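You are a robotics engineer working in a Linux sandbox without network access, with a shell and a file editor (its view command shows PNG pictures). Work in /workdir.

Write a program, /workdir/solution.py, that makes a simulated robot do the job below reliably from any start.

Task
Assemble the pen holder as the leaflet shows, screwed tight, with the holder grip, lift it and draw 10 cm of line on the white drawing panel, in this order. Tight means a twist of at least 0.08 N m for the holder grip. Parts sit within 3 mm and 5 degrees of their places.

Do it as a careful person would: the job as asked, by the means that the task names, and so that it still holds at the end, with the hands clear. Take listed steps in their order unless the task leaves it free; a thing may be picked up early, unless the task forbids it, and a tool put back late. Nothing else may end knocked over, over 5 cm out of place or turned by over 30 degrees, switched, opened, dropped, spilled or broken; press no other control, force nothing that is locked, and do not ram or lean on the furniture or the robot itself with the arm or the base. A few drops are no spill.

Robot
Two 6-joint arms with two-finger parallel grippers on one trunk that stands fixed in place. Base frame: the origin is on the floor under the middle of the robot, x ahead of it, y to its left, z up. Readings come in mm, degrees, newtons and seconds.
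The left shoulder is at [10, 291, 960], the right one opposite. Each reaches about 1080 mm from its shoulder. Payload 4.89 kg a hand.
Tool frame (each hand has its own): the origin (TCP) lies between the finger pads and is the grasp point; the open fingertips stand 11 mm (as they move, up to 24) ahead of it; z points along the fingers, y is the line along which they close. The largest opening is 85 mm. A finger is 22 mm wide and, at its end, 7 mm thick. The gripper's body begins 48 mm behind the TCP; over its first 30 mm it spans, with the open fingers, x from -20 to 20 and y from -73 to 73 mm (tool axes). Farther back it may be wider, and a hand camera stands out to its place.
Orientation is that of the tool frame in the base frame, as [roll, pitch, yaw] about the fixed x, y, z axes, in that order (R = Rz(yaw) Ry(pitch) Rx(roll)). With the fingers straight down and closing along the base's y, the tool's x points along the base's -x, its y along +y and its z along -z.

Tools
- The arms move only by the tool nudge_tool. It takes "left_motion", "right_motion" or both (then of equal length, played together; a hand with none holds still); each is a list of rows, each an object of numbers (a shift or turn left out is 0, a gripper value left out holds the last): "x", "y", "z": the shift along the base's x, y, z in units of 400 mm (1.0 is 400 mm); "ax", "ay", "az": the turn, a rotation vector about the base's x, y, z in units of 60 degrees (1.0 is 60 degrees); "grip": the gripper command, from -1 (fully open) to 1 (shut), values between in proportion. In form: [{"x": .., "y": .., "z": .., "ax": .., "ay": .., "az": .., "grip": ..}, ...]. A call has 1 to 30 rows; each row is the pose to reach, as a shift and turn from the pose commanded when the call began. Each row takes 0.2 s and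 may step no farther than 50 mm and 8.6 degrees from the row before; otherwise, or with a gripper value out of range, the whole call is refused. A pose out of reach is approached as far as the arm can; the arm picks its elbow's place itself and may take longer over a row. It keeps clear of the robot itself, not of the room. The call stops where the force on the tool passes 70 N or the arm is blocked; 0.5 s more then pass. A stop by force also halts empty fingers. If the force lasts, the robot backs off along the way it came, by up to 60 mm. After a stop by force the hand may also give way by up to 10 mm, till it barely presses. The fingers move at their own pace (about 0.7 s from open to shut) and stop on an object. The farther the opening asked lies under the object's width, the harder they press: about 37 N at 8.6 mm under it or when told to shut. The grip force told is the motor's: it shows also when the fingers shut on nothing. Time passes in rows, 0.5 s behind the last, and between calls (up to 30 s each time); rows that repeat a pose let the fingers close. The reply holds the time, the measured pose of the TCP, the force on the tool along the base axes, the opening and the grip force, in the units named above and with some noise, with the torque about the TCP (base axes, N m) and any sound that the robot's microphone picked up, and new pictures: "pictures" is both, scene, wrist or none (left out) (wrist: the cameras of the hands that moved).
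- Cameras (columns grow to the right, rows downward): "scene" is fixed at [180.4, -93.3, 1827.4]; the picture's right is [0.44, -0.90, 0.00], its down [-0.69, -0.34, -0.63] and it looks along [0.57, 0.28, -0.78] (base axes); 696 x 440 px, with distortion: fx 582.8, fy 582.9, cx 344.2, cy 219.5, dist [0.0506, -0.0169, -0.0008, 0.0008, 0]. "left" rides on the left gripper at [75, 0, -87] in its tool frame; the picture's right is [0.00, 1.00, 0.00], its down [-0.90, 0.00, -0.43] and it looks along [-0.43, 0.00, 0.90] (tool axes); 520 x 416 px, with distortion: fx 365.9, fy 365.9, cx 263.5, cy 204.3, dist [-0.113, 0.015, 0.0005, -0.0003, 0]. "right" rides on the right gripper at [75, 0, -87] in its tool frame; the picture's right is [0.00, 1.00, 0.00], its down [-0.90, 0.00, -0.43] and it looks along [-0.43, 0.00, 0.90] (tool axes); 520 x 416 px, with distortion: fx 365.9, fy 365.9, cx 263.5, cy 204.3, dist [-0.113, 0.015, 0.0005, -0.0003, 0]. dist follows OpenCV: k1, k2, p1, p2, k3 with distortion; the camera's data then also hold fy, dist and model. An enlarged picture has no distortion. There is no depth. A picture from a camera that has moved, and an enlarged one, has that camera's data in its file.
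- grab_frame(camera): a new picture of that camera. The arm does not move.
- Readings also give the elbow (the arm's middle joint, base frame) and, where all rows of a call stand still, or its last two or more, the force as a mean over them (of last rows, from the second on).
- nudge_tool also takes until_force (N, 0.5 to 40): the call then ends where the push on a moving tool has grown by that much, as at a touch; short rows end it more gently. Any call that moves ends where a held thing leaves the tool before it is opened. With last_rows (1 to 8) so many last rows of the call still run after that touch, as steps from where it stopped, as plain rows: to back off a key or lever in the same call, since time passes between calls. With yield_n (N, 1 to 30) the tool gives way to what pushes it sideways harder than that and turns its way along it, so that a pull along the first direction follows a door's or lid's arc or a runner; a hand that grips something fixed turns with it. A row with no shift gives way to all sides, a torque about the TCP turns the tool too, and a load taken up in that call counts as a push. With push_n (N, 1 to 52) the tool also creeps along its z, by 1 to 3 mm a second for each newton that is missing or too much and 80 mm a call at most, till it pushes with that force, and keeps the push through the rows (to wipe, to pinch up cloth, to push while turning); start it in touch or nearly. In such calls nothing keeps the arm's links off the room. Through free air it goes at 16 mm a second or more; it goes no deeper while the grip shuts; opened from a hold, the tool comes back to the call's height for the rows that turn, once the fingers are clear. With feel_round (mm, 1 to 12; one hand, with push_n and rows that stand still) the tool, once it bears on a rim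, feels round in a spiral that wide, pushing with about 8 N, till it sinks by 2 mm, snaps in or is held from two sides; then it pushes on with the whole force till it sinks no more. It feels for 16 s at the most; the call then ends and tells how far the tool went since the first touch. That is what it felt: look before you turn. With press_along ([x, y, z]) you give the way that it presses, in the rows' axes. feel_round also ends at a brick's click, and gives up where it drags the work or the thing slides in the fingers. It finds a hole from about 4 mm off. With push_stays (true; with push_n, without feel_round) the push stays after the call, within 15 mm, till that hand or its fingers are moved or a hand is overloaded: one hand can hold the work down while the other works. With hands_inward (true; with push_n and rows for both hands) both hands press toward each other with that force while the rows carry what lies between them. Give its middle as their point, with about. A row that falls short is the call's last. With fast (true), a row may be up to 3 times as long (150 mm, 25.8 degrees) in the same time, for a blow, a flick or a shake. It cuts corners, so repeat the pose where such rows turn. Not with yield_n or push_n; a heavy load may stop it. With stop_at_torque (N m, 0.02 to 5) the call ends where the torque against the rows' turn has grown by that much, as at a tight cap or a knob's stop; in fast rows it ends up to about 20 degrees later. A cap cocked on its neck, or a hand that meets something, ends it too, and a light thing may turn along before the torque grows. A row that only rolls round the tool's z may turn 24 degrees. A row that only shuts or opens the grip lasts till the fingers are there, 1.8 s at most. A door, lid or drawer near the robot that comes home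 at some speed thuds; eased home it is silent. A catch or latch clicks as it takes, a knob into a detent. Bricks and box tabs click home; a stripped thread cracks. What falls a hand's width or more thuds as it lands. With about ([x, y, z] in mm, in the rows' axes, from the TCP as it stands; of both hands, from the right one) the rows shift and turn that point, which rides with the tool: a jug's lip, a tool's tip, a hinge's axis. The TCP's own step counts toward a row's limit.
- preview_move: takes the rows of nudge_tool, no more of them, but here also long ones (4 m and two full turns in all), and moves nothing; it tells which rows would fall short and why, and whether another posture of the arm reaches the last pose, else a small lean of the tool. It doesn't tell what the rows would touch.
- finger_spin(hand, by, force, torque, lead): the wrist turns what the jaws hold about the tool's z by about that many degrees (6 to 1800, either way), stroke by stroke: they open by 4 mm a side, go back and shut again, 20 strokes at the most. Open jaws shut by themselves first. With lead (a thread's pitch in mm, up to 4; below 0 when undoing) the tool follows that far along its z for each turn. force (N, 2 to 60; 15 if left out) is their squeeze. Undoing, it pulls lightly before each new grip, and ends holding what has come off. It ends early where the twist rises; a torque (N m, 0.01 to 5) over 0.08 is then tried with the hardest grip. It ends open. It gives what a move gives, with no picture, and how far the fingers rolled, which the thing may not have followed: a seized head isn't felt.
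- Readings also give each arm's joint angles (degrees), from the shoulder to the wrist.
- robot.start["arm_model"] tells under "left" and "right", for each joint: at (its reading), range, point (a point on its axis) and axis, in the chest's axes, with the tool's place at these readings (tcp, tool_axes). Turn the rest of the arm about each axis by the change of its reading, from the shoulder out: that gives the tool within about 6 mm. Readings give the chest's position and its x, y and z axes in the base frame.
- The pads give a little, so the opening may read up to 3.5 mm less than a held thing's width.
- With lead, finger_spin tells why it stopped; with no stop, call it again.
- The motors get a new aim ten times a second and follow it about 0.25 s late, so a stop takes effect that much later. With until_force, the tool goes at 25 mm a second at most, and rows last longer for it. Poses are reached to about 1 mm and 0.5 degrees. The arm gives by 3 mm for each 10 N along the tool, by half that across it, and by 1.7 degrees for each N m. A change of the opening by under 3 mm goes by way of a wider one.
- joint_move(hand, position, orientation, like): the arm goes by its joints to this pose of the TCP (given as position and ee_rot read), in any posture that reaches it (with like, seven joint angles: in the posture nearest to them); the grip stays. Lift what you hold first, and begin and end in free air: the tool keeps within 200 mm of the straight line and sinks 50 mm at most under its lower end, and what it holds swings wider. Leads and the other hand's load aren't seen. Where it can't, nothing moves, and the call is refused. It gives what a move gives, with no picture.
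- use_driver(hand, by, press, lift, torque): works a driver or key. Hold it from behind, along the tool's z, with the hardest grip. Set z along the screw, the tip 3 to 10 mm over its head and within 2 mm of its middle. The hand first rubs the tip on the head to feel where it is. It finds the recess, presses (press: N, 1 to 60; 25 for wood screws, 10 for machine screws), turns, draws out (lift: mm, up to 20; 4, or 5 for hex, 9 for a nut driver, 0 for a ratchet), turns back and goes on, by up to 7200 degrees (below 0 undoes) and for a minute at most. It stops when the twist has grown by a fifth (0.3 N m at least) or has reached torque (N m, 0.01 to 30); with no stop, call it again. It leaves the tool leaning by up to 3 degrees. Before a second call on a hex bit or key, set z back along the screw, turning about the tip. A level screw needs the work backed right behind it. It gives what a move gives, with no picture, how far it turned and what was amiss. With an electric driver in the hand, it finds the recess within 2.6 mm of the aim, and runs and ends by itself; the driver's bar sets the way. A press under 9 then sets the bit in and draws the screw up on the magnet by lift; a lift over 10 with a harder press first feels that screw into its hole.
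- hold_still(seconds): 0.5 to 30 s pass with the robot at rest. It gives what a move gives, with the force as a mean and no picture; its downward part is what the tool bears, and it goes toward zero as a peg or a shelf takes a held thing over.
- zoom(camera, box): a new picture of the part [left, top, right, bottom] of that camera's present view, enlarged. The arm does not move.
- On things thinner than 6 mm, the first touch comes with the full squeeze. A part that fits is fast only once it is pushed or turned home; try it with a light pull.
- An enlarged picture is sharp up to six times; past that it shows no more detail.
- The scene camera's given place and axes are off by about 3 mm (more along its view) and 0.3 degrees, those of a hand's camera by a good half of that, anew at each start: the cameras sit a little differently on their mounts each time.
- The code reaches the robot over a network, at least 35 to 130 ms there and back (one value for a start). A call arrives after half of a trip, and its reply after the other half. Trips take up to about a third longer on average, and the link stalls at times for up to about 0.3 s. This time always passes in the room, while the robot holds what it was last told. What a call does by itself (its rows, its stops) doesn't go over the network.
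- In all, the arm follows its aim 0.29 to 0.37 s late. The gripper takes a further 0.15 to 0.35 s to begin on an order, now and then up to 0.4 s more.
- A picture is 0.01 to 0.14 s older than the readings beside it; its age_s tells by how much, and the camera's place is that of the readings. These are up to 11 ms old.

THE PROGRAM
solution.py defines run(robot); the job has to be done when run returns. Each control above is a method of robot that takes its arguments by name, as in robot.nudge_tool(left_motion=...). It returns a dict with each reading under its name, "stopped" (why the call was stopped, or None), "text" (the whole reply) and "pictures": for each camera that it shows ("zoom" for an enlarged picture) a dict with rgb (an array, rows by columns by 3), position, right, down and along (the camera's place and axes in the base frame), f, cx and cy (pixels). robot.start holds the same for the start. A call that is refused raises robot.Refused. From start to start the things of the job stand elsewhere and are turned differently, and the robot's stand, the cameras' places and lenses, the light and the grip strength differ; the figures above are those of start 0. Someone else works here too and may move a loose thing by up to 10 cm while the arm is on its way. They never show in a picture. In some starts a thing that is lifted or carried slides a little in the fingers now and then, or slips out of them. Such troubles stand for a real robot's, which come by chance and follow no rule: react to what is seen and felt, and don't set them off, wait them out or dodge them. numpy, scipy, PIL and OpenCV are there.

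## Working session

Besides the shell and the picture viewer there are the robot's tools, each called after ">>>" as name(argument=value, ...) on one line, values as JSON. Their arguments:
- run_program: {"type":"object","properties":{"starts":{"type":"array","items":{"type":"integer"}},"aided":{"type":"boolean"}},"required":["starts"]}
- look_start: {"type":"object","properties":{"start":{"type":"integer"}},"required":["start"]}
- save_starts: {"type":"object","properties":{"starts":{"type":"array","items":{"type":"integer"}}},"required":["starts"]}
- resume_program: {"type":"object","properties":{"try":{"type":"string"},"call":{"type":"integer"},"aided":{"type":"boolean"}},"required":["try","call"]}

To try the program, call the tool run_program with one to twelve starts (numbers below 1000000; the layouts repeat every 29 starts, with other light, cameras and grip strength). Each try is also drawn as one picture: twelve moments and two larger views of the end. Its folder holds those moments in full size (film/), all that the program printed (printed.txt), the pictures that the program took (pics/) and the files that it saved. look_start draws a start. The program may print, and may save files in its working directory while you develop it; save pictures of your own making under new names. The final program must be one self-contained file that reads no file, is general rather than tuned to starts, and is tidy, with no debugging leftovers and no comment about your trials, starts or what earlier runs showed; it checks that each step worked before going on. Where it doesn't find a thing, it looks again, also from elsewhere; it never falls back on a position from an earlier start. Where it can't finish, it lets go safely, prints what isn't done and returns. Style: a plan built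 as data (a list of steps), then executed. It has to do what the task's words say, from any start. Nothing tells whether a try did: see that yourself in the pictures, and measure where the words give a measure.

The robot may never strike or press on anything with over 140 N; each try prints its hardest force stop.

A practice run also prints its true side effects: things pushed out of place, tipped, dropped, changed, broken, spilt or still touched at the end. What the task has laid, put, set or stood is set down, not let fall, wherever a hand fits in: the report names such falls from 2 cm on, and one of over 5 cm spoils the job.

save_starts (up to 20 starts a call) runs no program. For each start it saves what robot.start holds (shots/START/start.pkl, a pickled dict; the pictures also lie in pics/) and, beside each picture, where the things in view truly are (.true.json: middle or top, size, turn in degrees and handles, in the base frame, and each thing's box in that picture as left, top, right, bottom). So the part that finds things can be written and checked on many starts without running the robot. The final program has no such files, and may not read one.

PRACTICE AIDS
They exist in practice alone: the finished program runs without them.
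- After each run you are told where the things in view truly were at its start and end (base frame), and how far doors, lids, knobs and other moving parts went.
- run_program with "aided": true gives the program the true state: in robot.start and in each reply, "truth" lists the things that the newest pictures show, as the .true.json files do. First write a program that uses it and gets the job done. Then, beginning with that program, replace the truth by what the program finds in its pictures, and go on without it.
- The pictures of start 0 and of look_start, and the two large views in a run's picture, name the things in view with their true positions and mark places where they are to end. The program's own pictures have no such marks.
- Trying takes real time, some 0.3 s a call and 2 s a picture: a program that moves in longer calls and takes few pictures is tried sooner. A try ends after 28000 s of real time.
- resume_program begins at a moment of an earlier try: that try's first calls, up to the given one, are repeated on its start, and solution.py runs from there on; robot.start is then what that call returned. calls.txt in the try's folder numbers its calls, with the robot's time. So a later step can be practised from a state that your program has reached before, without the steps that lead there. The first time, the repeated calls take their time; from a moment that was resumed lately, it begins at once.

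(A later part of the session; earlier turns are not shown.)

```bash
cd /workdir && cat src/60_steps.py src/90_plan.py; cat dev/hook.sh dev/build.sh dev/debug.py dev/stress.py dev/sum.py
```

```text
# ---------------------------------------------------------------- the steps

def find_work(cell, attempt):
    """Find the barrel and the parts board, and take the place and height of the barrel's mouth from close by."""
    survey(cell)
    if not sight_mouth(cell, cell.peer_in()):
        raise Mishap("the barrel's mouth cannot be made out")


def put_in(cell, attempt, part):
    """Fetch a part and lower it into the barrel, or the grip onto it."""
    pose = sight_on_barrel(cell, part) if attempt else None
    if not seated(cell, part, pose):
        lower_in(cell, take(cell, cell.right, part, [cell.mouth, cell.mouth + 40 * UP], attempt, pose))
        let_go(cell.right)
        cell.left_at[part.name] = cell.mouth
        pose = sight_on_barrel(cell, part)
        if not seated(cell, part, pose):
            raise Mishap(f"the {part.name} is not in its place")
    cell.waiting, cell.topmost = [other for other in cell.waiting if other is not part], pose


def screw_on(cell, attempt):
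    """Screw the grip down till it is tight, and see that it has come home."""
    if attempt:
        put_in(cell, attempt, GRIP)
    tight = turn_grip(cell, cell.topmost)
    cell.holder = sight_on_barrel(cell, HOLDER)
    if not (tight and seated(cell, HOLDER, cell.holder)):
        raise Mishap("the grip does not screw home")


def draw_line(cell, attempt):
    """Lift the holder by its grip, draw a line on clean paper, stand the holder back, and measure the line."""
    arm = cell.left
    pose = find_holder(cell, attempt) if attempt else cell.holder
    if cell.lane is not None and line_is_drawn(cell):
        return
    view = sight_panel(cell)
    start, end = lane = free_lane(cell.panel, view)
    heading = take_holder(cell, pose, [start, end, start + 90 * UP], attempt)
    cell.travel(arm, arm.hold.hand_for(start + 25 * UP, heading))
    sight_hold(arm, [arm.look(start + 100 * UP, 55)])
    arm.move(arm.hold.hand_for(start + 10 * UP, heading), step=10)
    if arm.move(raised(arm.aim, -25), step=1.0, until_force=2):
        raise Mishap("the tip does not meet the panel")
    touch, cell.lane = raised(arm.pose, 1.3), lane
    arm.move(touch, rest=1)
    arm.move((touch[0] + end - start, touch[1]), step=4.5, rest=1)
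    arm.move(raised(arm.aim, 20), step=10)
    stand_holder(cell)
    if not line_is_drawn(cell):
        raise Mishap("the line is too short")


def secure_holder(cell, attempt):
    """See that the holder stands in its stand, and bring it there if it does not."""
    for _ in range(3):
        pose = find_holder(cell, attempt)
        if seated(cell, HOLDER, pose):
            return
        take_holder(cell, pose, [], attempt)
        stand_holder(cell)
    raise Mishap("the holder does not sit right in its stand")


def clear_hands(cell, attempt):
    cell.park_both()


def free_hands(cell):
    """Note what has slipped, put down what is still held, and draw the fingers up, open."""
    for arm in (cell.left, cell.right):
        if arm.hold and not arm.hold.fits(arm.opening):
            cell.left_at[arm.hold.part.name] = placed(compose(arm.pose, arm.hold.pose), arm.hold.part.middle)
            arm.hold = None
        if arm.hold:
            set_down(cell, arm)
        elif arm.opening < FULL_OPENING - 5:
            let_go(arm)


# ---------------------------------------------------------------- the plan

PLAN = [
    ("find the barrel and the parts", find_work, ()),
    ("put the refill into the barrel", put_in, (REFILL,)),
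    ("put the spacer into the barrel", put_in, (SPACER,)),
    ("put the weight into the barrel", put_in, (WEIGHT,)),
    ("set the grip on the barrel", put_in, (GRIP,)),
    ("screw the grip tight", screw_on, ()),
    ("lift the holder and draw the line", draw_line, ()),
    ("leave the holder in its stand", secure_holder, ()),
    ("take the hands away", clear_hands, ()),
]
ATTEMPTS = 10


def carry_out(cell, action, arguments):
    """Do one step, and begin it again with free hands after a mishap."""
    for attempt in range(ATTEMPTS):
        try:
            free_hands(cell)
            if attempt and cell.barrel:
                cell.park_both()
            return action(cell, attempt, *arguments)
        except Mishap as mishap:
            print(f"Mishap: {mishap}.")
    raise Failed(f"{ATTEMPTS} attempts failed")


def run(robot):
    cell = Cell(robot)
    for number, (name, action, arguments) in enumerate(PLAN):
        try:
            carry_out(cell, action, arguments)
        except Failed as failure:
            print(f"Stopped: {failure}. Not done: {'; '.join(step[0] for step in PLAN[number:])}.")
            with contextlib.suppress(Failed):
                carry_out(cell, clear_hands, ())
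            return
    print("All done.")
#!/bin/bash
# usage: hook.sh 'python lines'  -> builds the debug program with these dev settings
echo "$1" > /tmp/hook.py; /workdir/dev/build.sh dev/debug.py /tmp/hook.py && (cd /tmp; python3 -c "import sys; sys.path.insert(0,'/workdir'); import solution")
#!/bin/bash
# usage: build.sh [extra files appended]
cd /workdir; cat src/*.py "$@" > solution.py; python3 -c "import ast;ast.parse(open('/workdir/solution.py').read())"


# ======== dev only
import pickle, time, sys, os
_G = globals(); _n = [0]; _cells = []
def _ov(view, bodies, hiders=()):
    im = np.ascontiguousarray(view.rgb[..., ::-1].astype(np.uint8))
    for b in bodies:
        for v, pts, n, l in Outline(b, [view], hiders).edges:
            for q in view.pixels(placed(b.pose, pts)):
                cv2.circle(im, tuple(int(round(x * 16)) for x in q), 16, (0, 255, 0), -1, cv2.LINE_AA, 4)
    return im
def _save(tag, views, bodies):
    _n[0] += 1
    ims = [_ov(v, bodies)[:416] for v in views]
    cv2.imwrite('ov_%02d_%s.jpg' % (_n[0], tag), np.hstack(ims))
_log = open('log.txt', 'w')
def L(*a):
    t = _cells[0].right.readings['time'] if _cells else 0
    print('%.0f' % t, *[np.round(x, 2).tolist() if isinstance(x, np.ndarray) else round(float(x), 2) if isinstance(x, (float, np.floating)) else x for x in a], file=_log, flush=True)
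def _wrap(name, after, owner=None):
    f = getattr(owner, name) if owner else _G[name]
    def g(*a, **k):
        r = f(*a, **k); after(r, *a, **k); return r
    setattr(owner, name, g) if owner else _G.__setitem__(name, g)
_wrap('__init__', lambda r, self, robot: _cells.append(self), Cell)
def _truth(name):
    for t in _cells[0].right.readings.get('truth') or []:
        if name.replace('holder', 'barrel') in t['name'] and 'board' not in t['name']: return t['centre'], t['tilt']
def _fit(r, body, views, spread, *a, **k):
    who = sys._getframe(2).f_code.co_name
    if who == '<genexpr>': who = sys._getframe(4).f_code.co_name
    if who == 'sight_hold': _before.append(round(float(r.edge), 2))
    if who == 'fit_alone':
        who = sys._getframe(3).f_code.co_name
        if who != 'borne_out': return
        who = sys._getframe(4).f_code.co_name.replace('<genexpr>', 'oblique')
    if who not in ('refine', 'fit_resting', 'sight_hold', 'find_slab', 'find_board', 'find_barrel', '<listcomp>') and not (who == 'sight_on_barrel' and len(views) > 1):
        L('  fit', who, 'e', r.edge, 'c', r.colour, 'moved', r.body.pose[0] - body.pose[0], 'tilt', angle_between(r.body.pose[1][:, 2], UP))
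        if who not in ('sight_mouth', 'sight_hold', 'calibrate'): _save(who, views, [r.body])
_wrap('fit', _fit)
_wrap('find_part', lambda r, part, *a: L('find_part', part.name, [(np.round(placed(m.body.pose, part.middle)).tolist(), round(angle_between(m.body.pose[1][:, 2], UP)), round(float(m.edge), 2), round(float(m.colour), 2)) for m in r[:4]]))
_wrap('find_board', lambda r, *a: L('board', r.body.pose[0] if r.body else None, r.edge, r.colour))
_wrap('find_barrel', lambda r, *a: L('barrel', r.body.pose[0] if r.body else None, r.edge, r.colour))
_wrap('sight_mouth', lambda r, cell, *a: L('mouth', r, cell.mouth))
def _sh(r, arm, views, *a):
    pose = compose(arm.pose, arm.hold.pose)
    L('hold', arm.hold.part.name, 'foot', pose[0], 'centre', placed(pose, arm.hold.part.middle), 'tilt', angle_between(pose[1][:, 2], UP), 'true', _truth(arm.hold.part.name))
    _save('hold', views, [Body(arm.hold.part.pieces, pose), _cells[0].barrel])
_before = [None]
_sh0 = sight_hold
def sight_hold(arm, views):
    _keep('hold', views, part='fallen' if arm.hold.part is FALLEN else arm.hold.part.name, side=arm.side, before=compose(arm.pose, arm.hold.pose))
    _before.clear()
    try: _sh0(arm, views)
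    finally: L('  hold fits', _before); _sh(None, arm, views)
_wrap('plan_grasp', lambda r, cell, arm, part, *a: L('grasp', part.name, arm.side, 'cost', r.cost, *(() if r.arm is None else ('at', r.pick[0], 'z', r.pick[1][:, 2], 'tilt', r.hold.tilt, r.hold.camera_up, 'heading', r.heading, 'margin', cell.margin(arm, r.pick), 'open', r.opening))), Cell)
def _fol(r, arm, poses, opening=None, **o):
    if not r or o: L('  follow', arm.side, r, arm.readings['stopped'], 'short by', poses[-1][0] - arm.pose[0], 'F', arm.force, 'T', arm.torque, 'w', arm.opening, o)
_wrap('follow', _fol, Arm)
_wrap('settle', lambda r, arm, goal, **k: L('  settled', arm.pose[0] - goal[0]), Arm)
_wrap('grip', lambda r, arm, w: L('  grip', w, arm.opening) if w < 1 else None, Arm)
_fi = Failed.__init__
def _finit(self, *a): L('RAISE', *a); _fi(self, *a)
Failed.__init__ = _finit
_wrap('plan_strokes', lambda r, *a: L('strokes', *r))
_wrap('tighten', lambda r, arm, w, h, low, rest: L('tighten from', h, 'to', *r, 'rest', rest, 'T', arm.torque))
_wrap('sight_on_barrel', lambda r, cell, part: L('seated', part.name, r and (round(r[0][2] - cell.seat(part)[2], 1), round(angle_between(r[1][:, 2], UP), 1), round(bearing(r[1][:, 0]), 1)), 'true', _truth(part.name)))
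_wrap('locate', lambda r, cell, part, *a: L('located', part.name, placed(r, part.middle), 'axis', r[1][:, 2], 'true', _truth(part.name)))
_wrap('set_down', lambda r, cell, arm: L('set down', {p: v.round().tolist() for p, v in cell.left_at.items()}))
_wrap('sunk_part', lambda r, m, v: L('  sunk', r and r.name, np.median(v.sample('rgb', m + np.array([ring(4.3, -25), ring(1.0, -25)])), 1).round(), v.rgb.max()))
_wrap('free_lane', lambda r, *a: L('lane', r))
_wrap('find_slab', lambda r, pieces, *a: L('panel', r.body.pose[0] if r.body else None, r.edge, r.colour) if pieces is PANEL else None)
_wrap('move', lambda r, arm, goal, **k: L('  twist', arm.torque[2]) if k.get('rest') == 2 else None, Arm)
_dump = []
def _keep(tag, views, **extra):
    _dump.append(dict(tag=tag, views=[dict(rgb=v.rgb.astype(np.uint8), f=v.focal, middle=v.middle, camera=v.camera, hand=v.hand.pose, opening=2 * (v.hand.pieces[0].at[1] - 3.75)) for v in views],
                      mouth=_cells[0].mouth, waiting=[p.name for p in _cells[0].waiting], balance={a.side: a.balance for a in (_cells[0].left, _cells[0].right)}, truth=_cells[0].right.readings.get('truth'), **extra))
    pickle.dump(_dump, open('dump.pkl', 'wb'))
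_wrap('peer_in', lambda r, cell: _keep('peer', r), Cell)
_wrap('note_neighbours', lambda r, cell, part, views, spot: _keep('pair', views, spot=spot, board=cell.board.pose))

def _route(r, cell, arm, goal):
    g, m = min(cell.gap(arm, p) for p in r), min(cell.margin(arm, p) for p in r)
    if m < 0 and sys._getframe(2).f_code.co_name == 'travel': L('  route', arm.side, sys._getframe(3).f_code.co_name, 'gap', g, 'margin', m, 'at goal', cell.margin(arm, goal))
_wrap('route', _route, Cell)
_wrap('park_both', lambda r, cell: L('park both'), Cell)
# snapshots for resuming
_calls = [0]; _snaps = {}
class _Counting:
    def __init__(self, robot): self._r = robot
    def __getattr__(self, name):
        v = getattr(self._r, name)
        if name not in ('nudge_tool', 'zoom'): return v
        def f(**k):
            _calls[0] += 1
            return v(**k)
        return f
_PARTS = {p.name: p for p in (REFILL, SPACER, WEIGHT, GRIP, HOLDER)}
def _snap(cell, step):
    if not cell.barrel or cell.left.hold or cell.right.hold: return
    _snaps[_calls[0]] = dict(step=step, readings={k: v for k, v in cell.right.readings.items() if k not in ('pictures', 'truth')},
        bodies={k: getattr(cell, k) and getattr(cell, k).pose for k in ('fixtures', 'barrel', 'board', 'panel')},
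        plain={k: getattr(cell, k) for k in ('topmost', 'holder', 'lane')}, waiting=[p.name for p in cell.waiting],
        maps={k: {getattr(p, 'name', p): v for p, v in getattr(cell, k).items()} for k in ('loose', 'left_at')},
        arms={a.side: dict(mount=a.mount, balance=a.balance, aim=a.aim, lens={**a.lens, 'rgb': a.lens['rgb'][..., :0]}) for a in (cell.left, cell.right)})
    pickle.dump(_snaps, open('snap.pkl', 'wb')); L('SNAP call', _calls[0], 'step', step)
_co = carry_out
def carry_out(cell, action, arguments):
    _snap(cell, [(a, b) for _, a, b in PLAN].index((action, arguments))); return _co(cell, action, arguments)
RESUME = None      # (run folder, call)
DROPS = {}         # part name -> list of (travel number, share of the way)
STOP_AFTER = None
_run = run
def run(robot):
    robot = _Counting(robot)
    if RESUME:
        s = pickle.load(open('/workdir/runs/%s/snap.pkl' % RESUME[0], 'rb'))[RESUME[1]]
        _calls[0] = RESUME[1]
        robot.start = {**s['readings'], 'pictures': {k: a['lens'] for k, a in s['arms'].items()}}
        init = Cell.__init__
        def again(cell, robot):
            init(cell, robot)
            for k, pieces in (('fixtures', FIXTURES), ('barrel', BARREL), ('board', BOARD), ('panel', PANEL)): setattr(cell, k, s['bodies'][k] and Body(pieces, s['bodies'][k]))
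            cell.__dict__.update(s['plain']); cell.waiting = [_PARTS[n] for n in s['waiting']]
            for k, m in s['maps'].items(): setattr(cell, k, {_PARTS[n] if k == 'loose' else n: v for n, v in m.items()})
            for a in (cell.left, cell.right): a.__dict__.update(s['arms'][a.side])
        Cell.__init__ = again
    co = _G['carry_out']
    def some(cell, action, arguments):
        k = [(a, b) for _, a, b in PLAN].index((action, arguments))
        if k >= (s['step'] if RESUME else 0) and (STOP_AFTER is None or k <= STOP_AFTER): co(cell, action, arguments)
    _G['carry_out'] = some
    _run(robot)
_travel = Cell.travel; _trips = {}
def _dropping(cell, arm, goal):
    if arm.hold:
        name = arm.hold.part.name; _trips[name] = _trips.get(name, 0) + 1
        for number, share in DROPS.get(name, ()):
            if number == _trips[name]:
                route = cell.route(arm, goal); k = max(1, int(len(route) * share))
                arm.follow(route[:k]); L('FORCED DROP', name, placed(compose(arm.pose, arm.hold.pose), arm.hold.part.middle))
                hold, arm.hold = arm.hold, None
                arm.follow([arm.aim] * 3, opening=hold.part.width + 25); arm.grip(0); arm.hold = hold
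                raise Mishap('forced drop')
    _travel(cell, arm, goal)
Cell.travel = _dropping
import random
_run2 = run
def run(robot):
    rnd = random.Random(str(robot.start['left_position']) + str(robot.start['right_position']) + str(robot.start['left_wrist_force']))
    try: n = int(open('/tmp/stress_n').read())
    except Exception: n = 0
    open('/tmp/stress_n', 'w').write(str(n + 1))
    if SMALL: DROPS[SMALL[n % len(SMALL)]] = [(1, round(rnd.random(), 2))]
    if BIG: DROPS['holder'] = [(rnd.choice([1, 2]), round(rnd.random(), 2))]
    L('DROPS', DROPS); print(DROPS)
    _run2(robot)
import sys,glob,re,json,numpy as np
for d in sorted(glob.glob(f'/workdir/runs/{sys.argv[1]}_start*'),key=lambda d:int(d.split('start')[1])):
    L=open(d+'/log.txt').read().splitlines()
    out=[]; sc={}
    for l in L:
        t=l.split()[0]
        if 'RAISE' in l: out.append(f"\n     !{l}")
        if m:=re.search(r'fit (\w+) e ([-\d.]+) c ([-\d.]+)',l): sc.setdefault(m[1],[]).append(float(m[2]))
        if m:=re.search(r'located (\w+) (\[.*?\]).*true \((\[.*?\])',l):
            e=np.linalg.norm(np.subtract(json.loads(m[2]),json.loads(m[3])))
            if e>2: out.append(f'\n     {t} located {m[1]} err {e:.1f}')
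        if m:=re.search(r'hold (\w+) .*centre (\[.*?\]).*true \((\[.*?\])',l):
            e=np.linalg.norm(np.subtract(json.loads(m[2]),json.loads(m[3])))
            if e>2.2 and m[1]!='holder': out.append(f'\n     {t} hold {m[1]} err {e:.1f}')
        if 'follow' in l and ' False ' in l and 'stop_at_torque' not in l: out.append('\n     '+re.sub(r'False (.{0,25}).*? short',r'\1 short',l)[:150])
        if 'tighten' in l: out.append(' | '+l[:70])
        if 'set down' in l: out.append(f'\n     {t} set down')
    print(d.split('/')[-1],'t',L[-1].split()[0],' '.join(f'{k[:9]} {min(v):.2f}' for k,v in sc.items() if k in('pick_up','sight_mouth','sight_panel','calibrate')),''.join(out))
```

```bash
cd /workdir && cat /tmp/exp.py | head -60; cat /tmp/st.py; ls runs | tail -30
```

```text
def run(robot):
    cell = Cell(robot); arm = cell.right
    cell.left.move(cell.berths[cell.left])
    rng = np.random.default_rng(1)
    A, B, C = [], [], []
    for p in ([780, 25, 1130], [830, 120, 1130], [690, 20, 1130], [735, 170, 1130]):
        R = lean(arm.heading_to(np.array(p)) + 10, 35)
        for k in range(6):
            goal = (np.array(p) + rng.uniform(-8, 8, 3), R)
            away = (goal[0] + turn("z", 45) @ [-32, 0, 4], R)
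            arm.move(away)
            arm.settle(goal); e0 = arm.pose[0] - goal[0]
            arm.move(raised(arm.aim, -8), step=4, rest=1, until_force=5); e1 = arm.pose[0] - goal[0]
            A.append([*e0[:2], *e1[:2]])
            arm.move(away)
            arm.settle(raised(goal, -6), within=0.35); e0 = arm.pose[0] - goal[0]
            arm.move(raised(arm.aim, -2), step=4, rest=1, until_force=5); e1 = arm.pose[0] - goal[0]
            B.append([*e0[:2], *e1[:2]])
            arm.move(away); bias = np.zeros(3); es = []
            arm.move(raised(goal, 8), rest=1)
            for h in (4, 0, -4, -6, -8):
                arm.move((goal[0] + bias + h * UP, R), rest=1); e = (arm.pose[0] - goal[0]) * [1, 1, 0]; bias -= 0.5 * e; es.append(e[:2])
            C.append([*es[-2], *es[-1]])
        for name, X in (("A", A), ("B", B), ("C", C)):
            X = np.array(X[-6:]); print(p, name, "before", np.hypot(X[:, 0], X[:, 1]).round(1), "after", np.hypot(X[:, 2], X[:, 3]).round(1), "mean", X[:, 2:].mean(0).round(2))
    for name, X in (("A", A), ("B", B), ("C", C)):
        X = np.array(X); print(name, np.sqrt((X[:, 2:] ** 2).sum(1).mean()).round(2))
import glob,re,json,sys,numpy as np
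for d in sorted(glob.glob('/workdir/runs/02[124678]_*')):
    L=open(d+'/log.txt').read().splitlines(); part=None; out={}
    for l in L:
        if m:=re.search(r'hold (\w+) foot (\[.*?\]) centre (\[.*?\]) tilt ([\d.]+) true \((\[.*?\])',l):
            part=m[1]; e=np.subtract(json.loads(m[3]),json.loads(m[5]))
            out.setdefault(part,[]).append('ez%+.1f'%e[2])
        if "'until_force': 5" in l and part:
            m=re.search(r'follow right (\w+).*short by (\[.*?\]) F (\[.*?\]) T (\[.*?\])',l)
            s=json.loads(m[2]); F=json.loads(m[3])
            out[part].append(('%.1f(%.1f)'%(s[2],np.hypot(*s[:2]))) if m[1]=='False' or part=='grip' else 'ok')
    print(d.split('/')[-1],' | '.join(p+' '+' '.join(v) for p,v in out.items() if p=='grip' or (p!='holder' and any('(' in x for x in v))))
024_start78
024_start80
024_start81
025_start69
026_start65
026_start69
026_start73
026_start77
026_start79
026_start82
026_start83
026_start84
026_start86
027_start40
027_start41
027_start42
027_start43
028_start44
028_start45
028_start46
028_start47
028_start48
028_start49
028_start50
028_start51
029_start72
030_start45
031_start10
032_start27
033_start0
```

```bash
cd /workdir && for d in runs/029* runs/030* runs/031* runs/032*; do echo == $d; head -c 1500 $d/printed.txt; done
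```

```text
== runs/029_start72
[783.9, 27.5, 1067.4] [179.5, -14.8, 41.9] [0.0, -0.6, 0.3] [-0.01, -0.01, 0.0] 226.8 stopped in row 5 (right hand): the force on the tool changed by as much as was asked; the commanded pose now lies on the row's line, as far along as the tool got
[784.3, 25.8, 1067.6] [179.2, -15.3, 41.4] [-1.7, 1.2, 8.2] [0.0, 0.05, 0.0] 244.1 None
_width: 85.4
left_gripper_force: 0.0
left_joint angles: [-0.1, 14.4, 0.0, 109.7, 169.0, 51.4, -31.9]
left_elbow: [168.7, 411.5, 1370.7]
right_position: [784.3, 25.8, 1067.6]
right_ee_rot: [179.2, -15.3, 41.4]
right_wrist_force: [-1.7, 1.2, 8.2]
right_mean force: [-0.16, -0.28, 7.8]
right_wrist_torque: [0.0, 0.05, 0.0]
right_grip_width: 25.5
right_gripper_force: 43.0
right_joint angles: [21.2, 42.5, 0.0, 47.2, 104.3, 85.5, 160.5]
right_elbow: [326.1, -308.8, 1274.8]
right joints allow a turn about the tool's z of: [10.0, -330.0]
the right tool went since the first touch: [0.6, -1.6, 0.1]
chest position: [-0.2, -0.1, 960.1]
chest axes: [[1.0, 0.0, 0.0003], [0.0, 1.0, 0.0], [-0.0003, 0.0, 1.0]]
[('holder grip', [790.0, 31.0, 1049.0], 1), ('holder barrel', [790.0, 30.0, 975.0], 1), ('assembly stand', [790.0, 30.0, 917.0], 0), ('pen holder parts board', [790.0, -139.0, 912.0], 0), ('wavy contour stand', [769.0, 496.0, 1019.0], 0)]
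[784.1, 25.9, 1067.7] [179.3, -15.2, 41.3] [-0.3, 0.1, 0.2] [0.02, -0.04, 0.0] 246.0 None
[783.5, 25.3, 1102.0] [179.3, -14.8, 41.8] [-0.6, -1.5, 0.5] [-0.04, 0.0, 0.03] 247.1 None
[('holder grip', [795.0, 37.0, 1043.0], 38)== runs/030_start45
[830.3, 121.2, 1064.6] [179.3, -35.8, 45.2] [0.5, -1.8, -1.6] [-0.15, 0.01, -0.06] 380.4 stopped in row 5 (right hand): the force on the tool changed by as much as was asked; the commanded pose now lies on the row's line, as far along as the tool got
[831.3, 121.7, 1060.2] [179.4, -35.8, 44.3] [-2.4, -3.5, 6.9] [-0.26, 0.12, 0.01] 398.1 None
.1
left_gripper_force: 0.0
left_joint angles: [-9.3, 15.8, 0.0, 106.9, 164.3, 47.6, -37.2]
left_elbow: [177.8, 432.1, 1368.5]
right_position: [831.3, 121.7, 1060.2]
right_ee_rot: [179.4, -35.8, 44.3]
right_wrist_force: [-2.4, -3.5, 6.9]
right_mean force: [0.0, -1.15, 7.6]
right_wrist_torque: [-0.26, 0.12, 0.01]
right_grip_width: 24.6
right_gripper_force: 38.2
right_joint angles: [24.0, 48.7, 0.0, 47.3, 130.3, 78.8, 163.4]
right_elbow: [350.4, -282.8, 1241.4]
right joints allow a turn about the tool's z of: [10.0, -330.0]
the right tool went since the first touch: [0.9, 0.8, -0.1]
chest position: [-0.2, -0.1, 960.0]
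chest axes: [[1.0, 0.0, 0.0003], [0.0, 1.0, 0.0001], [-0.0003, -0.0001, 1.0]]
[('holder grip', [840.0, 130.0, 1043.0], 0), ('holder barrel', [840.0, 130.0, 975.0], 0), ('assembly stand', [840.0, 130.0, 917.0], 0), ('pen holder parts board', [766.0, -37.0, 912.0], 0), ('wavy contour stand', [819.0, 596.0, 1019.0], 0)]
[831.1, 121.8, 1060.2] [179.3, -35.8, 44.4] [0.3, -0.1, -0.3] [-0.01, -0.02, 0.0] 399.9 None
[832.7, 122.9, 1094.2] [179.3, -35.8, 45.3] [0.6, -0.3, -0.4] [0.01, -0.02, 0.0] 401.0 None
[('holder grip', [840.0, 130.== runs/031_start10
[827.2, -27.2, 1066.7] [179.0, -36.3, 37.6] [0.3, 0.0, 0.1] [-0.02, -0.03, 0.02] 210.1 stopped in row 5 (right hand): the force on the tool changed by as much as was asked; the commanded pose now lies on the row's line, as far along as the tool got
[827.4, -29.0, 1066.8] [178.6, -36.8, 37.3] [-0.6, 0.2, 8.1] [0.05, -0.11, 0.0] 227.4 None
width: 85.2
left_gripper_force: 0.1
left_joint angles: [3.1, 23.4, 0.0, 96.5, 164.0, 50.3, -33.5]
left_elbow: [228.2, 403.9, 1347.3]
right_position: [827.4, -29.0, 1066.8]
right_ee_rot: [178.6, -36.8, 37.3]
right_wrist_force: [-0.6, 0.2, 8.1]
right_mean force: [-0.12, -0.34, 7.78]
right_wrist_torque: [0.05, -0.11, 0.0]
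right_grip_width: 24.7
right_gripper_force: 31.7
right_joint angles: [14.6, 35.3, 0.0, 70.1, 140.4, 78.0, 161.6]
right_elbow: [295.7, -351.3, 1306.5]
right joints allow a turn about the tool's z of: [10.0, -330.0]
the right tool went since the first touch: [0.5, -1.7, 0.0]
chest position: [-0.1, 0.0, 960.1]
chest axes: [[1.0, 0.0, 0.0003], [0.0, 1.0, 0.0], [-0.0003, 0.0, 1.0]]
[('holder grip', [839.0, -21.0, 1048.0], 2), ('holder barrel', [840.0, -21.0, 975.0], 2), ('assembly stand', [840.0, -20.0, 917.0], 0), ('pen holder parts board', [757.0, -170.0, 912.0], 0), ('wavy contour stand', [819.0, 446.0, 1019.0], 0)]
[827.3, -29.1, 1066.8] [178.6, -36.8, 37.3] [0.6, 0.0, -0.1] [0.02, 0.03, -0.02] 229.3 None
[828.2, -27.9, 1101.5] [179.1, -36.2, 37.5] [1.0, 0.9, 0.4] [-0.02, 0.0, -0.02] 230.4 None
[('holder grip', [840.0, -20.0, 10== runs/032_start27
[730.1, 118.8, 1065.9] [179.7, -30.5, 49.0] [-0.6, -0.2, 1.6] [-0.02, -0.02, 0.0] 149.6 stopped in row 4 (right hand): the force on the tool changed by as much as was asked; the commanded pose now lies on the row's line, as far along as the tool got
[729.1, 118.7, 1057.9] [179.7, -31.3, 49.1] [-0.2, 0.3, 0.1] [0.05, 0.02, 0.0] 155.8 stopped in row 3 (right hand): it sank and bears again, or is held from two sides; the commanded pose is now the measured one
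12.9, 1385.6]
right_position: [729.1, 118.7, 1057.9]
right_ee_rot: [179.7, -31.3, 49.1]
right_wrist_force: [-0.2, 0.3, 0.1]
right_mean force: [-0.72, -0.22, 6.8]
right_wrist_torque: [0.05, 0.02, 0.0]
right_grip_width: 11.3
right_gripper_force: 23.9
right_joint angles: [26.7, 36.6, 0.0, 65.9, 132.0, 78.9, 160.6]
right_elbow: [282.0, -300.4, 1302.5]
right joints allow a turn about the tool's z of: [10.0, -330.0]
the right tool went since the first touch: [-1.1, -0.2, -7.7]
chest position: [0.1, -0.0, 959.9]
chest axes: [[1.0, 0.0, 0.0], [0.0, 1.0, 0.0], [0.0, 0.0, 1.0]]
stopped in row 3 (right hand): it sank and bears again, or is held from two sides; the commanded pose is now the measured one
[('holder grip', [712.0, -93.0, 914.0], 0), ('holder barrel', [740.0, 130.0, 975.0], 0), ('assembly stand', [740.0, 130.0, 917.0], 0), ('pen holder parts board', [735.0, -55.0, 912.0], 0), ('wavy contour stand', [719.0, 596.0, 1019.0], 0)]
[729.1, 118.7, 1057.9] [179.7, -31.3, 49.1] [0.1, -0.9, -0.6] [0.02, -0.03, 0.03] 157.4 None
[729.
```

```bash
cd /workdir && python3 /tmp/st.py; grep -n "RAISE\|follow\|hold \|seated\|settled" runs/028_start45/log.txt | sed -n '/hold grip/,$p' | head -60 | cut -c1-260
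```

```text
021_start0 grip ez-0.3 -1.9(1.1)
021_start1 grip ez+0.7 -1.3(0.3)
021_start10 grip ez+0.4 -7.0(0.2) -7.6(0.7) ez-0.1 -6.2(0.8) -7.3(1.4) -1.4(0.7)
021_start16 grip ez+0.6 -2.1(0.4)
021_start2 grip ez-0.8 -1.3(0.4)
021_start27 spacer ez-0.5 ez-0.9 -7.6(0.4) -7.9(0.6) ez-1.7 ez-0.5 -8.4(0.8) -9.3(0.5) -9.1(1.2) ez-1.6 -8.1(1.1) -9.2(0.3) -9.3(1.0) ez-0.5 ok | grip ez-1.0 -1.5(1.1)
021_start3 refill ez+0.6 -59.3(1.0) -58.2(1.1) ez+1.2 ok | grip ez+0.1 -1.5(0.9)
021_start4 grip ez-0.2 -0.9(0.1)
021_start5 grip ez-0.4 -2.0(0.1)
021_start6 grip ez-0.1 -2.0(0.4)
021_start8 grip ez-0.2 -6.0(0.8) -2.3(0.3)
021_start9 grip ez+0.2 -0.8(0.2)
022_start10 grip ez-0.2 -2.2(0.4)
022_start16 grip ez-0.1 -2.4(1.3)
022_start27 grip ez-0.6 -1.4(0.7)
022_start4 grip ez+0.2 -1.9(0.2)
024_start69 grip ez-1.1 -2.0(1.1)
024_start70 grip ez+0.0 -0.9(0.9)
024_start71 grip ez+0.3 -2.4(0.4)
024_start72 refill ez+0.4 -57.0(0.2) ok | grip ez+0.4 -6.4(0.4) -6.9(0.9) ez+0.8 -6.2(0.3) -6.9(1.7) -6.8(1.2) ez+0.3 -7.1(1.0) -7.0(0.4) -1.6(0.6)
024_start75 grip ez+0.7 -2.5(1.1)
024_start76 grip ez-0.6 -1.4(0.6)
024_start78 grip ez-0.7 -7.7(0.8) -2.0(0.9)
024_start80 grip ez-0.5 -7.2(0.9) -2.1(0.5)
024_start81 grip ez-0.2 -2.3(1.0)
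026_start65 grip ez-0.1 -3.0(0.5)
026_start69 grip ez-0.4 -1.4(1.1)
026_start73 grip ez+0.0 -7.5(0.3) -2.2(0.6)
026_start77 grip ez+0.2 -6.5(0.0) -1.3(0.4)
026_start79 grip ez-0.4 -1.1(0.3)
026_start82 grip ez-0.2 -1.4(0.4)
026_start83 grip ez-0.5 -1.5(0.6)
026_start84 grip ez+0.4 -6.8(0.5) -1.1(0.3)
026_start86 grip ez-0.0 -7.1(0.6) -1.2(0.6)
027_start40 grip ez-0.2 -1.8(0.9)
027_start41 grip ez+0.5 -7.5(1.3) -1.8(0.1)
027_start42 grip ez+0.4 -2.4(0.8)
027_start43 grip ez-0.4 -8.1(1.1) -2.0(0.5)
028_start44 refill ez+0.3 -57.8(0.4) -58.4(1.4) ez+0.5 ok | grip ez+0.3 -0.9(0.5)
028_start45 grip ez-0.2 -5.6(0.9) -9.1(0.5) ez-0.2 -3.9(1.6)
028_start46 grip ez-0.6 -3.1(0.7)
028_start47 grip ez+0.7 -2.8(2.0)
028_start48 grip ez-0.2 -1.9(0.5)
028_start49 grip ez-0.6 -2.0(1.1)
028_start50 
028_start51 grip ez+0.4 -1.8(0.3)
136:374 hold grip foot [818.86, 106.89, 1047.33] centre [819.0, 106.77, 1059.83] tilt 0.85 true ([819.0, 107.0, 1060.0], 1)
137:379   settled [0.11, -0.28, 0.36]
138:380   follow right False stopped in row 5 (right hand): the force on the tool changed by as much as was asked; the commanded pose now lies on the row's line, as far along as the tool got short by [-0.08, 0.86, -5.57] F [0.3, -0.7, -1.9] T [-0.16, 0.0, -0.0
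139:383   settled [0.36, 0.25, 0.16]
140:384   follow right False stopped in row 5 (right hand): the force on the tool changed by as much as was asked; the commanded pose now lies on the row's line, as far along as the tool got short by [0.04, 0.45, -9.13] F [0.0, -0.5, -0.5] T [-0.05, -0.02, 0.0
146:407 RAISE the barrel and the parts board are not to be seen
147:418   follow right False stopped in row 7 (right hand): the force on the tool changed by as much as was asked; the commanded pose now lies on the row's line, as far along as the tool got short by [0.51, -0.54, -10.66] F [-0.5, -0.1, 0.7] T [0.01, -0.02, -0
151:437 seated grip None true ([629.0, 83.0, 892.0], 0)
159:460   settled [0.14, -0.66, 0.58]
160:462   follow right True None short by [-0.36, 0.73, -2.28] F [0.3, -0.4, 0.5] T [-0.01, 0.01, 0.01] w 33.6 {'until_force': 6}
167:492 RAISE the barrel and the parts board are not to be seen
168:504   follow right True None short by [-1.2, -0.65, -1.23] F [0.8, 0.5, 0.4] T [0.01, 0.03, -0.02] w 24.8 {'until_force': 4}
172:523 seated grip None true ([626.0, 90.0, 892.0], 0)
180:550   settled [-0.03, -0.06, -0.1]
181:552   follow right True None short by [-1.35, -0.21, -1.44] F [0.4, 0.3, 0.5] T [0.03, -0.01, -0.02] w 34.5 {'until_force': 6}
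192:594   hold fits [0.75, 0.75, 0.75, 0.75, 0.75, 0.75]
193:594 hold grip foot [824.07, 108.98, 1044.36] centre [823.86, 108.89, 1056.85] tilt 1.04 true ([824.0, 109.0, 1057.0], 2)
194:600   settled [0.19, 0.02, -0.0]
195:601   follow right False stopped in row 5 (right hand): the force on the tool changed by as much as was asked; the commanded pose now lies on the row's line, as far along as the tool got short by [-0.58, 1.45, -3.93] F [0.0, 0.7, 0.9] T [0.02, 0.06, 0.02] 
197:608 seated grip (np.float64(-0.2), np.float64(0.2), np.float64(45.0)) true ([840.0, 130.0, 1043.0], 0)
200:623   follow left True None short by [-1.21, 4.69, -1.39] F [0.8, -0.2, -0.4] T [-0.03, 0.01, -0.03] w 53.3 {'until_force': 6}
201:627   settled [0.01, -0.19, -0.81]
202:636   follow left True None short by [-2.01, 3.69, -0.93] F [-3.7, 3.2, -0.6] T [0.11, 0.27, 0.0] w 25.0 {'stop_at_torque': 0.1}
203:643   settled [0.11, 0.01, -0.87]
204:649   follow left True None short by [-2.11, 3.89, -0.6] F [-1.5, 3.7, -2.3] T [0.14, 0.17, 0.02] w 25.3 {'stop_at_torque': 0.1}
205:660   settled [-0.29, 0.51, 0.8]
206:666   follow left True None short by [-1.61, 3.39, -1.38] F [-1.3, 2.9, 1.5] T [0.09, 0.2, -0.01] w 24.9 {'stop_at_torque': 0.1}
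207:677   settled [0.41, -0.69, 0.18]
208:683   follow left True None short by [-1.71, 3.89, -1.05] F [-2.8, 2.5, -0.3] T [0.09, 0.24, 0.03] w 24.5 {'stop_at_torque': 0.1}
209:692   settled [-0.09, -0.49, -0.65]
210:698   follow left True None short by [-2.11, 3.59, -1.43] F [-2.6, 0.7, -0.1] T [0.0, 0.17, -0.01] w 24.6 {'stop_at_torque': 0.1}
211:706   settled [-0.19, 0.21, -0.07]
212:713   follow left True None short by [-1.41, 3.29, -0.7] F [-0.7, 1.1, 0.0] T [-0.07, 0.05, 0.0] w 24.6 {'stop_at_torque': 0.1}
213:723   settled [-0.59, 0.11, 0.1]
214:729   follow left True None short by [-1.61, 3.49, -0.68] F [-2.3, 3.9, 0.8] T [0.1, 0.2, 0.02] w 25.1 {'stop_at_torque': 0.1}
215:738   settled [0.31, 0.41, 0.18]
216:744   follow left True None short by [-1.91, 3.49, -0.85] F [-1.8, 1.1, -0.1] T [-0.03, 0.24, 0.01] w 24.9 {'stop_at_torque': 0.1}
217:753   settled [0.51, 0.31, 0.15]
218:759   follow left True None short by [-2.01, 3.39, -0.93] F [-1.5, 0.7, 0.9] T [0.07, 0.19, 0.07] w 25.1 {'stop_at_torque': 0.1}
219:768   settled [0.31, 0.01, 0.53]
220:774   follow left True None short by [-1.31, 3.59, -1.2] F [-1.2, 0.8, 0.8] T [0.01, 0.16, -0.03] w 24.9 {'stop_at_torque': 0.1}
221:784   settled [0.41, 0.01, -0.7]
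222:790   follow left True None short by [-2.21, 3.89, -0.38] F [-1.8, 1.1, -1.2] T [0.05, 0.17, 0.03] w 24.9 {'stop_at_torque': 0.1}
223:799   settled [0.31, 0.01, -0.32]
224:803   follow left False stopped in row 9 (left hand): the torque grew by the amount asked; the commanded pose is now the measured one short by [-2.11, 3.19, -1.22] F [0.2, -0.1, -0.1] T [0.0, 0.03, -0.07] w 25.3 {'stop_at_torque': 0.1}
239:834 seated holder (np.float64(0.1), np.float64(0.4), np.float64(43.1)) true ([840.0, 130.0, 975.0], 0)
245:857   settled [-0.19, -0.2, 0.71]
246:860   follow left True None short by [0.84, -0.0, 0.42] F [-0.4, -0.3, 0.0] T [0.0, -0.02, 0.02] w 34.0 {'until_force': 6}
248:865   hold fits [0.63, 0.64]
249:865 hold holder foot [841.75, 286.15, 907.68] centre [843.27, 287.46, 982.65] tilt 1.54 true ([841.0, 288.0, 984.0], 1)
250:871   follow left False stopped in row 19 (left hand): the force on the tool changed by as much as was asked; the commanded pose now lies on the row's line, as far along as the tool got short by [-0.07, -0.08, -9.41] F [-0.6, 0.2, 0.9] T [0.02, 0.01, 0.0] 
253:884 RAISE forced drop
256:905 seated holder None true ([782.0, 444.0, 900.0], 91)
265:944   settled [0.49, 0.32, -0.71]
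266:946   follow left True None short by [0.56, 0.17, 0.42] F [0.2, 0.0, -0.8] T [-0.03, -0.02, 0.02] w 27.2 {'until_force': 6}
268:959   hold fits [0.68, 0.68, 0.67, 0.68]
269:959 hold holder foot [836.52, 132.2, 973.75] centre [837.7, 131.09, 1048.73] tilt 1.23 true ([837.0, 131.0, 1048.0], 1)
270:968   settled [0.19, -0.49, 0.04]
271:971   follow left False stopped in row 15 (left hand): the force on the tool changed by as much as was asked; the commanded pose now lies on the row's line, as far along as the tool got short by [0.99, 0.67, -8.88] F [1.1, 0.5, 0.8] T [-0.02, -0.04, 0.03] 
273:988 seated holder (np.float64(8.3), np.float64(0.3), np.float64(8.5)) true ([840.0, 129.0, 983.0], 0)
```

```bash
cd /workdir && ls runs/026_start65 | grep -v "^ov_" ; grep -l "no longer where\|did not get hold\|met something" runs/*/log.txt | tr '\n' ' '; grep -h "RAISE" runs/02[1-8]_*/log.txt | cut -d' ' -f3- | sort | uniq -c | sort -rn
```

```text
calls.txt
dump.pkl
film
film.png
log.txt
pics
printed.txt
snap.pkl
solution.py
runs/019_start1/log.txt runs/020_start1/log.txt runs/020_start16/log.txt runs/020_start27/log.txt runs/020_start5/log.txt runs/021_start4/log.txt runs/022_start10/log.txt runs/022_start4/log.txt runs/024_start70/log.txt runs/027_start40/log.txt runs/027_start42/log.txt runs/028_start47/log.txt runs/028_start50/log.txt      28 forced drop
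      8 the fingers did not get hold of the weight
      5 the left arm was stopped on its way: None
      5 the left arm did not get through: it fell short
      5 the fingers did not get hold of the holder
      4 the holder is no longer where it was seen
      4 the holder has slipped out of the fingers
      3 the fingers met something beside the weight
      2 the barrel and the parts board are not to be seen
      2 6 attempts failed
      1 the weight is not in its place
      1 the spacer does not go onto the barrel
      1 the right arm did not get through: stopped in row 11 (right hand): the arm was blocked; the commanded pose is now the measured one
      1 the holder does not sit in the fingers as it should
      1 the grip is no longer where it was seen
      1 10 attempts failed
```

```bash
cd /workdir && sed -n '/located weight/,/hold weight/p' runs/028_start47/log.txt | cut -c1-250 | head -90
```

```text
158 located weight [750.87, -96.37, 913.92] axis [0.0, 0.0, 1.0] true ([752.0, -96.0, 914.0], 0)
158 grasp weight right cost 29.28 at [742.53, -105.66, 934.78] z [0.17, 0.19, -0.97] tilt 15.0 True heading 46.3 margin 12.83 open 21.0
164   fit pick_up e 0.82 c 0.79 moved [0.58, -0.27, 0.0] tilt 0.0
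171   settled [0.06, 0.06, 0.62]
173   follow right True None short by [-0.11, -0.23, -0.61] F [-0.1, 0.3, -0.3] T [-0.01, 0.02, -0.02] w 20.9 {'until_force': 6}
174   grip 0 11.9
178 FORCED DROP weight [717.52, 55.72, 1059.66]
182   grip 0 0.1
182 RAISE forced drop
195 park both
204   fit sight_on_barrel e 0.18 c 0.0 moved [-0.02, -0.02, -0.02] tilt 0.5
204 seated weight None true ([715.0, 70.0, 902.0], 90)
212 find_part weight [([715.0, 70.0, 901.0], 90, 0.53, 0.83), ([715.0, 71.0, 907.0], 0, 0.2, 0.84), ([714.0, 63.0, 908.0], 0, 0.23, 0.71)]
212   fit confirm e 0.69 c 0.78 moved [0.17, -0.14, -0.04] tilt 90.0
216   fit oblique e 0.7 c 0.77 moved [-0.01, -0.13, -0.03] tilt 90.0
216   fit oblique e 0.68 c 0.79 moved [0.25, -0.04, 0.01] tilt 90.0
216 located weight [714.85, 69.48, 901.5] axis [-0.25, 0.97, 0.0] true ([715.0, 70.0, 902.0], 90)
216 grasp weight right cost 1000.0
216 grasp weight right cost 1000.0
226 grasp weight right cost 67.72 at [705.77, 65.32, 923.27] z [0.45, 0.21, -0.87] tilt 120.0 False heading None margin 128.2 open 34.3
226 grasp weight left cost 67.72 at [705.77, 65.32, 923.27] z [0.45, 0.21, -0.87] tilt 120.0 False heading None margin 97.2 open 34.3
239   fit pick_up e 0.66 c 0.75 moved [1.62, 0.68, 0.0] tilt 90.0
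245   settled [0.29, -0.14, -0.07]
247   follow left False stopped in row 7 (left hand): the force on the tool changed by as much as was asked; the commanded pose now lies on the row's line, as far along as the tool got short by [-0.04, 0.04, -3.94] F [-0.3, 0.0, 1.0] T [0.01, -0.02, 
247 RAISE the fingers met something beside the weight
255 park both
264   fit sight_on_barrel e 0.18 c 0.0 moved [0.13, -0.0, 0.09] tilt 0.43
264 seated weight None true ([715.0, 70.0, 902.0], 90)
273 find_part weight [([715.0, 69.0, 902.0], 90, 0.54, 0.82), ([713.0, 75.0, 908.0], 0, 0.19, 0.76), ([715.0, 67.0, 908.0], 0, 0.12, 0.77)]
273   fit confirm e 0.72 c 0.77 moved [0.18, -0.07, -0.04] tilt 90.0
276   fit oblique e 0.72 c 0.78 moved [0.19, 0.01, -0.04] tilt 90.0
276   fit oblique e 0.66 c 0.78 moved [-0.12, -0.17, 0.04] tilt 90.0
276 located weight [715.06, 69.35, 901.43] axis [-0.24, 0.97, 0.0] true ([715.0, 70.0, 902.0], 90)
276 grasp weight right cost 1000.0
276 grasp weight right cost 1000.0
287 grasp weight right cost 67.97 at [711.92, 67.97, 922.96] z [0.24, 0.1, -0.97] tilt 105.0 False heading None margin 134.78 open 34.3
287 grasp weight left cost 67.97 at [711.92, 67.97, 922.96] z [0.24, 0.1, -0.97] tilt 105.0 False heading None margin 133.25 open 34.3
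300   fit pick_up e 0.64 c 0.86 moved [1.51, 0.86, 0.0] tilt 90.0
307   settled [0.2, 0.14, -0.06]
308   follow right False stopped in row 4 (right hand): the force on the tool changed by as much as was asked; the commanded pose now lies on the row's line, as far along as the tool got short by [0.97, -1.78, -21.85] F [-0.8, -0.2, 1.8] T [0.0, -0.0
308 RAISE the fingers met something beside the weight
318 park both
327   fit sight_on_barrel e 0.18 c 0.0 moved [-0.15, -0.15, -0.02] tilt 0.78
327 seated weight None true ([715.0, 70.0, 902.0], 90)
335 find_part weight [([715.0, 70.0, 901.0], 90, 0.51, 0.82), ([716.0, 66.0, 908.0], 0, 0.21, 0.81), ([719.0, 64.0, 902.0], 90, 0.3, 0.54)]
335   fit confirm e 0.71 c 0.74 moved [0.08, -0.2, 0.03] tilt 90.0
339   fit oblique e 0.71 c 0.74 moved [0.03, -0.27, 0.01] tilt 90.0
339   fit oblique e 0.66 c 0.79 moved [0.17, 0.07, 0.0] tilt 90.0
339 located weight [715.06, 69.38, 901.36] axis [-0.24, 0.97, 0.0] true ([715.0, 70.0, 902.0], 90)
339 grasp weight right cost 1000.0
339 grasp weight right cost 1000.0
349 grasp weight right cost 68.86 at [711.93, 67.99, 922.88] z [0.24, 0.11, -0.97] tilt 105.0 False heading None margin 134.84 open 34.3
349 grasp weight left cost 68.86 at [711.93, 67.99, 922.88] z [0.24, 0.11, -0.97] tilt 105.0 False heading None margin 133.12 open 34.3
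362   fit pick_up e 0.64 c 0.85 moved [1.39, 0.83, 0.0] tilt 90.0
369   settled [0.1, 0.35, -0.68]
371   follow right False stopped in row 5 (right hand): the force on the tool changed by as much as was asked; the commanded pose now lies on the row's line, as far along as the tool got short by [-0.94, -0.59, -18.78] F [-0.4, 0.6, 0.8] T [-0.02, -0
371 RAISE the fingers met something beside the weight
380 park both
389   fit sight_on_barrel e 0.16 c 0.0 moved [-0.03, -0.0, -0.05] tilt 0.43
389 seated weight None true ([715.0, 70.0, 902.0], 90)
397 find_part weight [([715.0, 70.0, 902.0], 90, 0.54, 0.84), ([717.0, 64.0, 907.0], 0, 0.19, 0.79), ([719.0, 65.0, 902.0], 90, 0.22, 0.62)]
397   fit confirm e 0.68 c 0.78 moved [0.14, -0.38, -0.15] tilt 90.0
401   fit oblique e 0.68 c 0.78 moved [0.12, -0.24, -0.03] tilt 90.0
401   fit oblique e 0.66 c 0.78 moved [0.28, -0.03, 0.1] tilt 90.0
401 located weight [714.93, 69.5, 901.76] axis [-0.24, 0.97, 0.0] true ([715.0, 70.0, 902.0], 90)
401 grasp weight right cost 1000.0
401 grasp weight right cost 1000.0
412 grasp weight right cost 65.65 at [705.8, 65.47, 923.53] z [0.46, 0.2, -0.87] tilt 120.0 False heading None margin 128.5 open 34.3
412 grasp weight left cost 65.65 at [705.8, 65.47, 923.53] z [0.46, 0.2, -0.87] tilt 120.0 False heading None margin 98.21 open 34.3
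424   fit pick_up e 0.66 c 0.76 moved [1.31, 0.55, 0.0] tilt 90.0
429   settled [-0.42, -0.39, -0.73]
432   follow left True None short by [1.24, 2.23, -0.94] F [-0.8, 0.2, 4.3] T [0.1, -0.01, -0.02] w 35.2 {'until_force': 6}
433   grip 0 0.1
433 RAISE the fingers did not get hold of the weight
443 park both
452   fit sight_on_barrel e 0.34 c 0.0 moved [0.82, 0.8, 0.14] tilt 4.14
452 seated weight None true ([717.0, 79.0, 902.0], 90)
460 find_part weight [([716.0, 79.0, 902.0], 90, 0.48, 0.8), ([716.0, 79.0, 902.0], 90, 0.48, 0.8), ([717.0, 79.0, 907.0], 90, 0.39, 0.81), ([720.0, 73.0, 902.0], 90, 0.33, 0.77)]
460   fit confirm e 0.68 c 0.78 moved [0.1, -0.09, 0.05] tilt 90.0
464   fit oblique e 0.68 c 0.78 moved [0.19, -0.05, 0.02] tilt 90.0
464   fit oblique e 0.67 c 0.8 moved [-0.06, -0.04, -0.0] tilt 90.0
464 located weight [716.02, 78.83, 901.31] axis [-0.14, 0.99, 0.0] true ([717.0, 79.0, 902.0], 90)
464 grasp weight right cost 1000.0
464 grasp weight right cost 1000.0
475 grasp weight right cost 71.86 at [701.98, 79.26, 921.66] z [0.71, -0.02, -0.71] tilt 135.0 False heading None margin 75.95 open 34.3
475 grasp weight left cost 71.86 at [701.98, 79.26, 921.66] z [0.71, -0.02, -0.71] tilt 135.0 False heading None margin 69.77 open 34.3
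487   fit pick_up e 0.56 c 0.63 moved [1.85, 0.4, 0.0] tilt 90.0
494   settled [0.16, -0.52, -0.06]
496   follow left True None short by [-0.22, 0.96, 1.29] F [0.1, 0.0, 0.4] T [-0.02, -0.03, 0.02] w 33.9 {'until_force': 6}
497   grip 0 24.1
```

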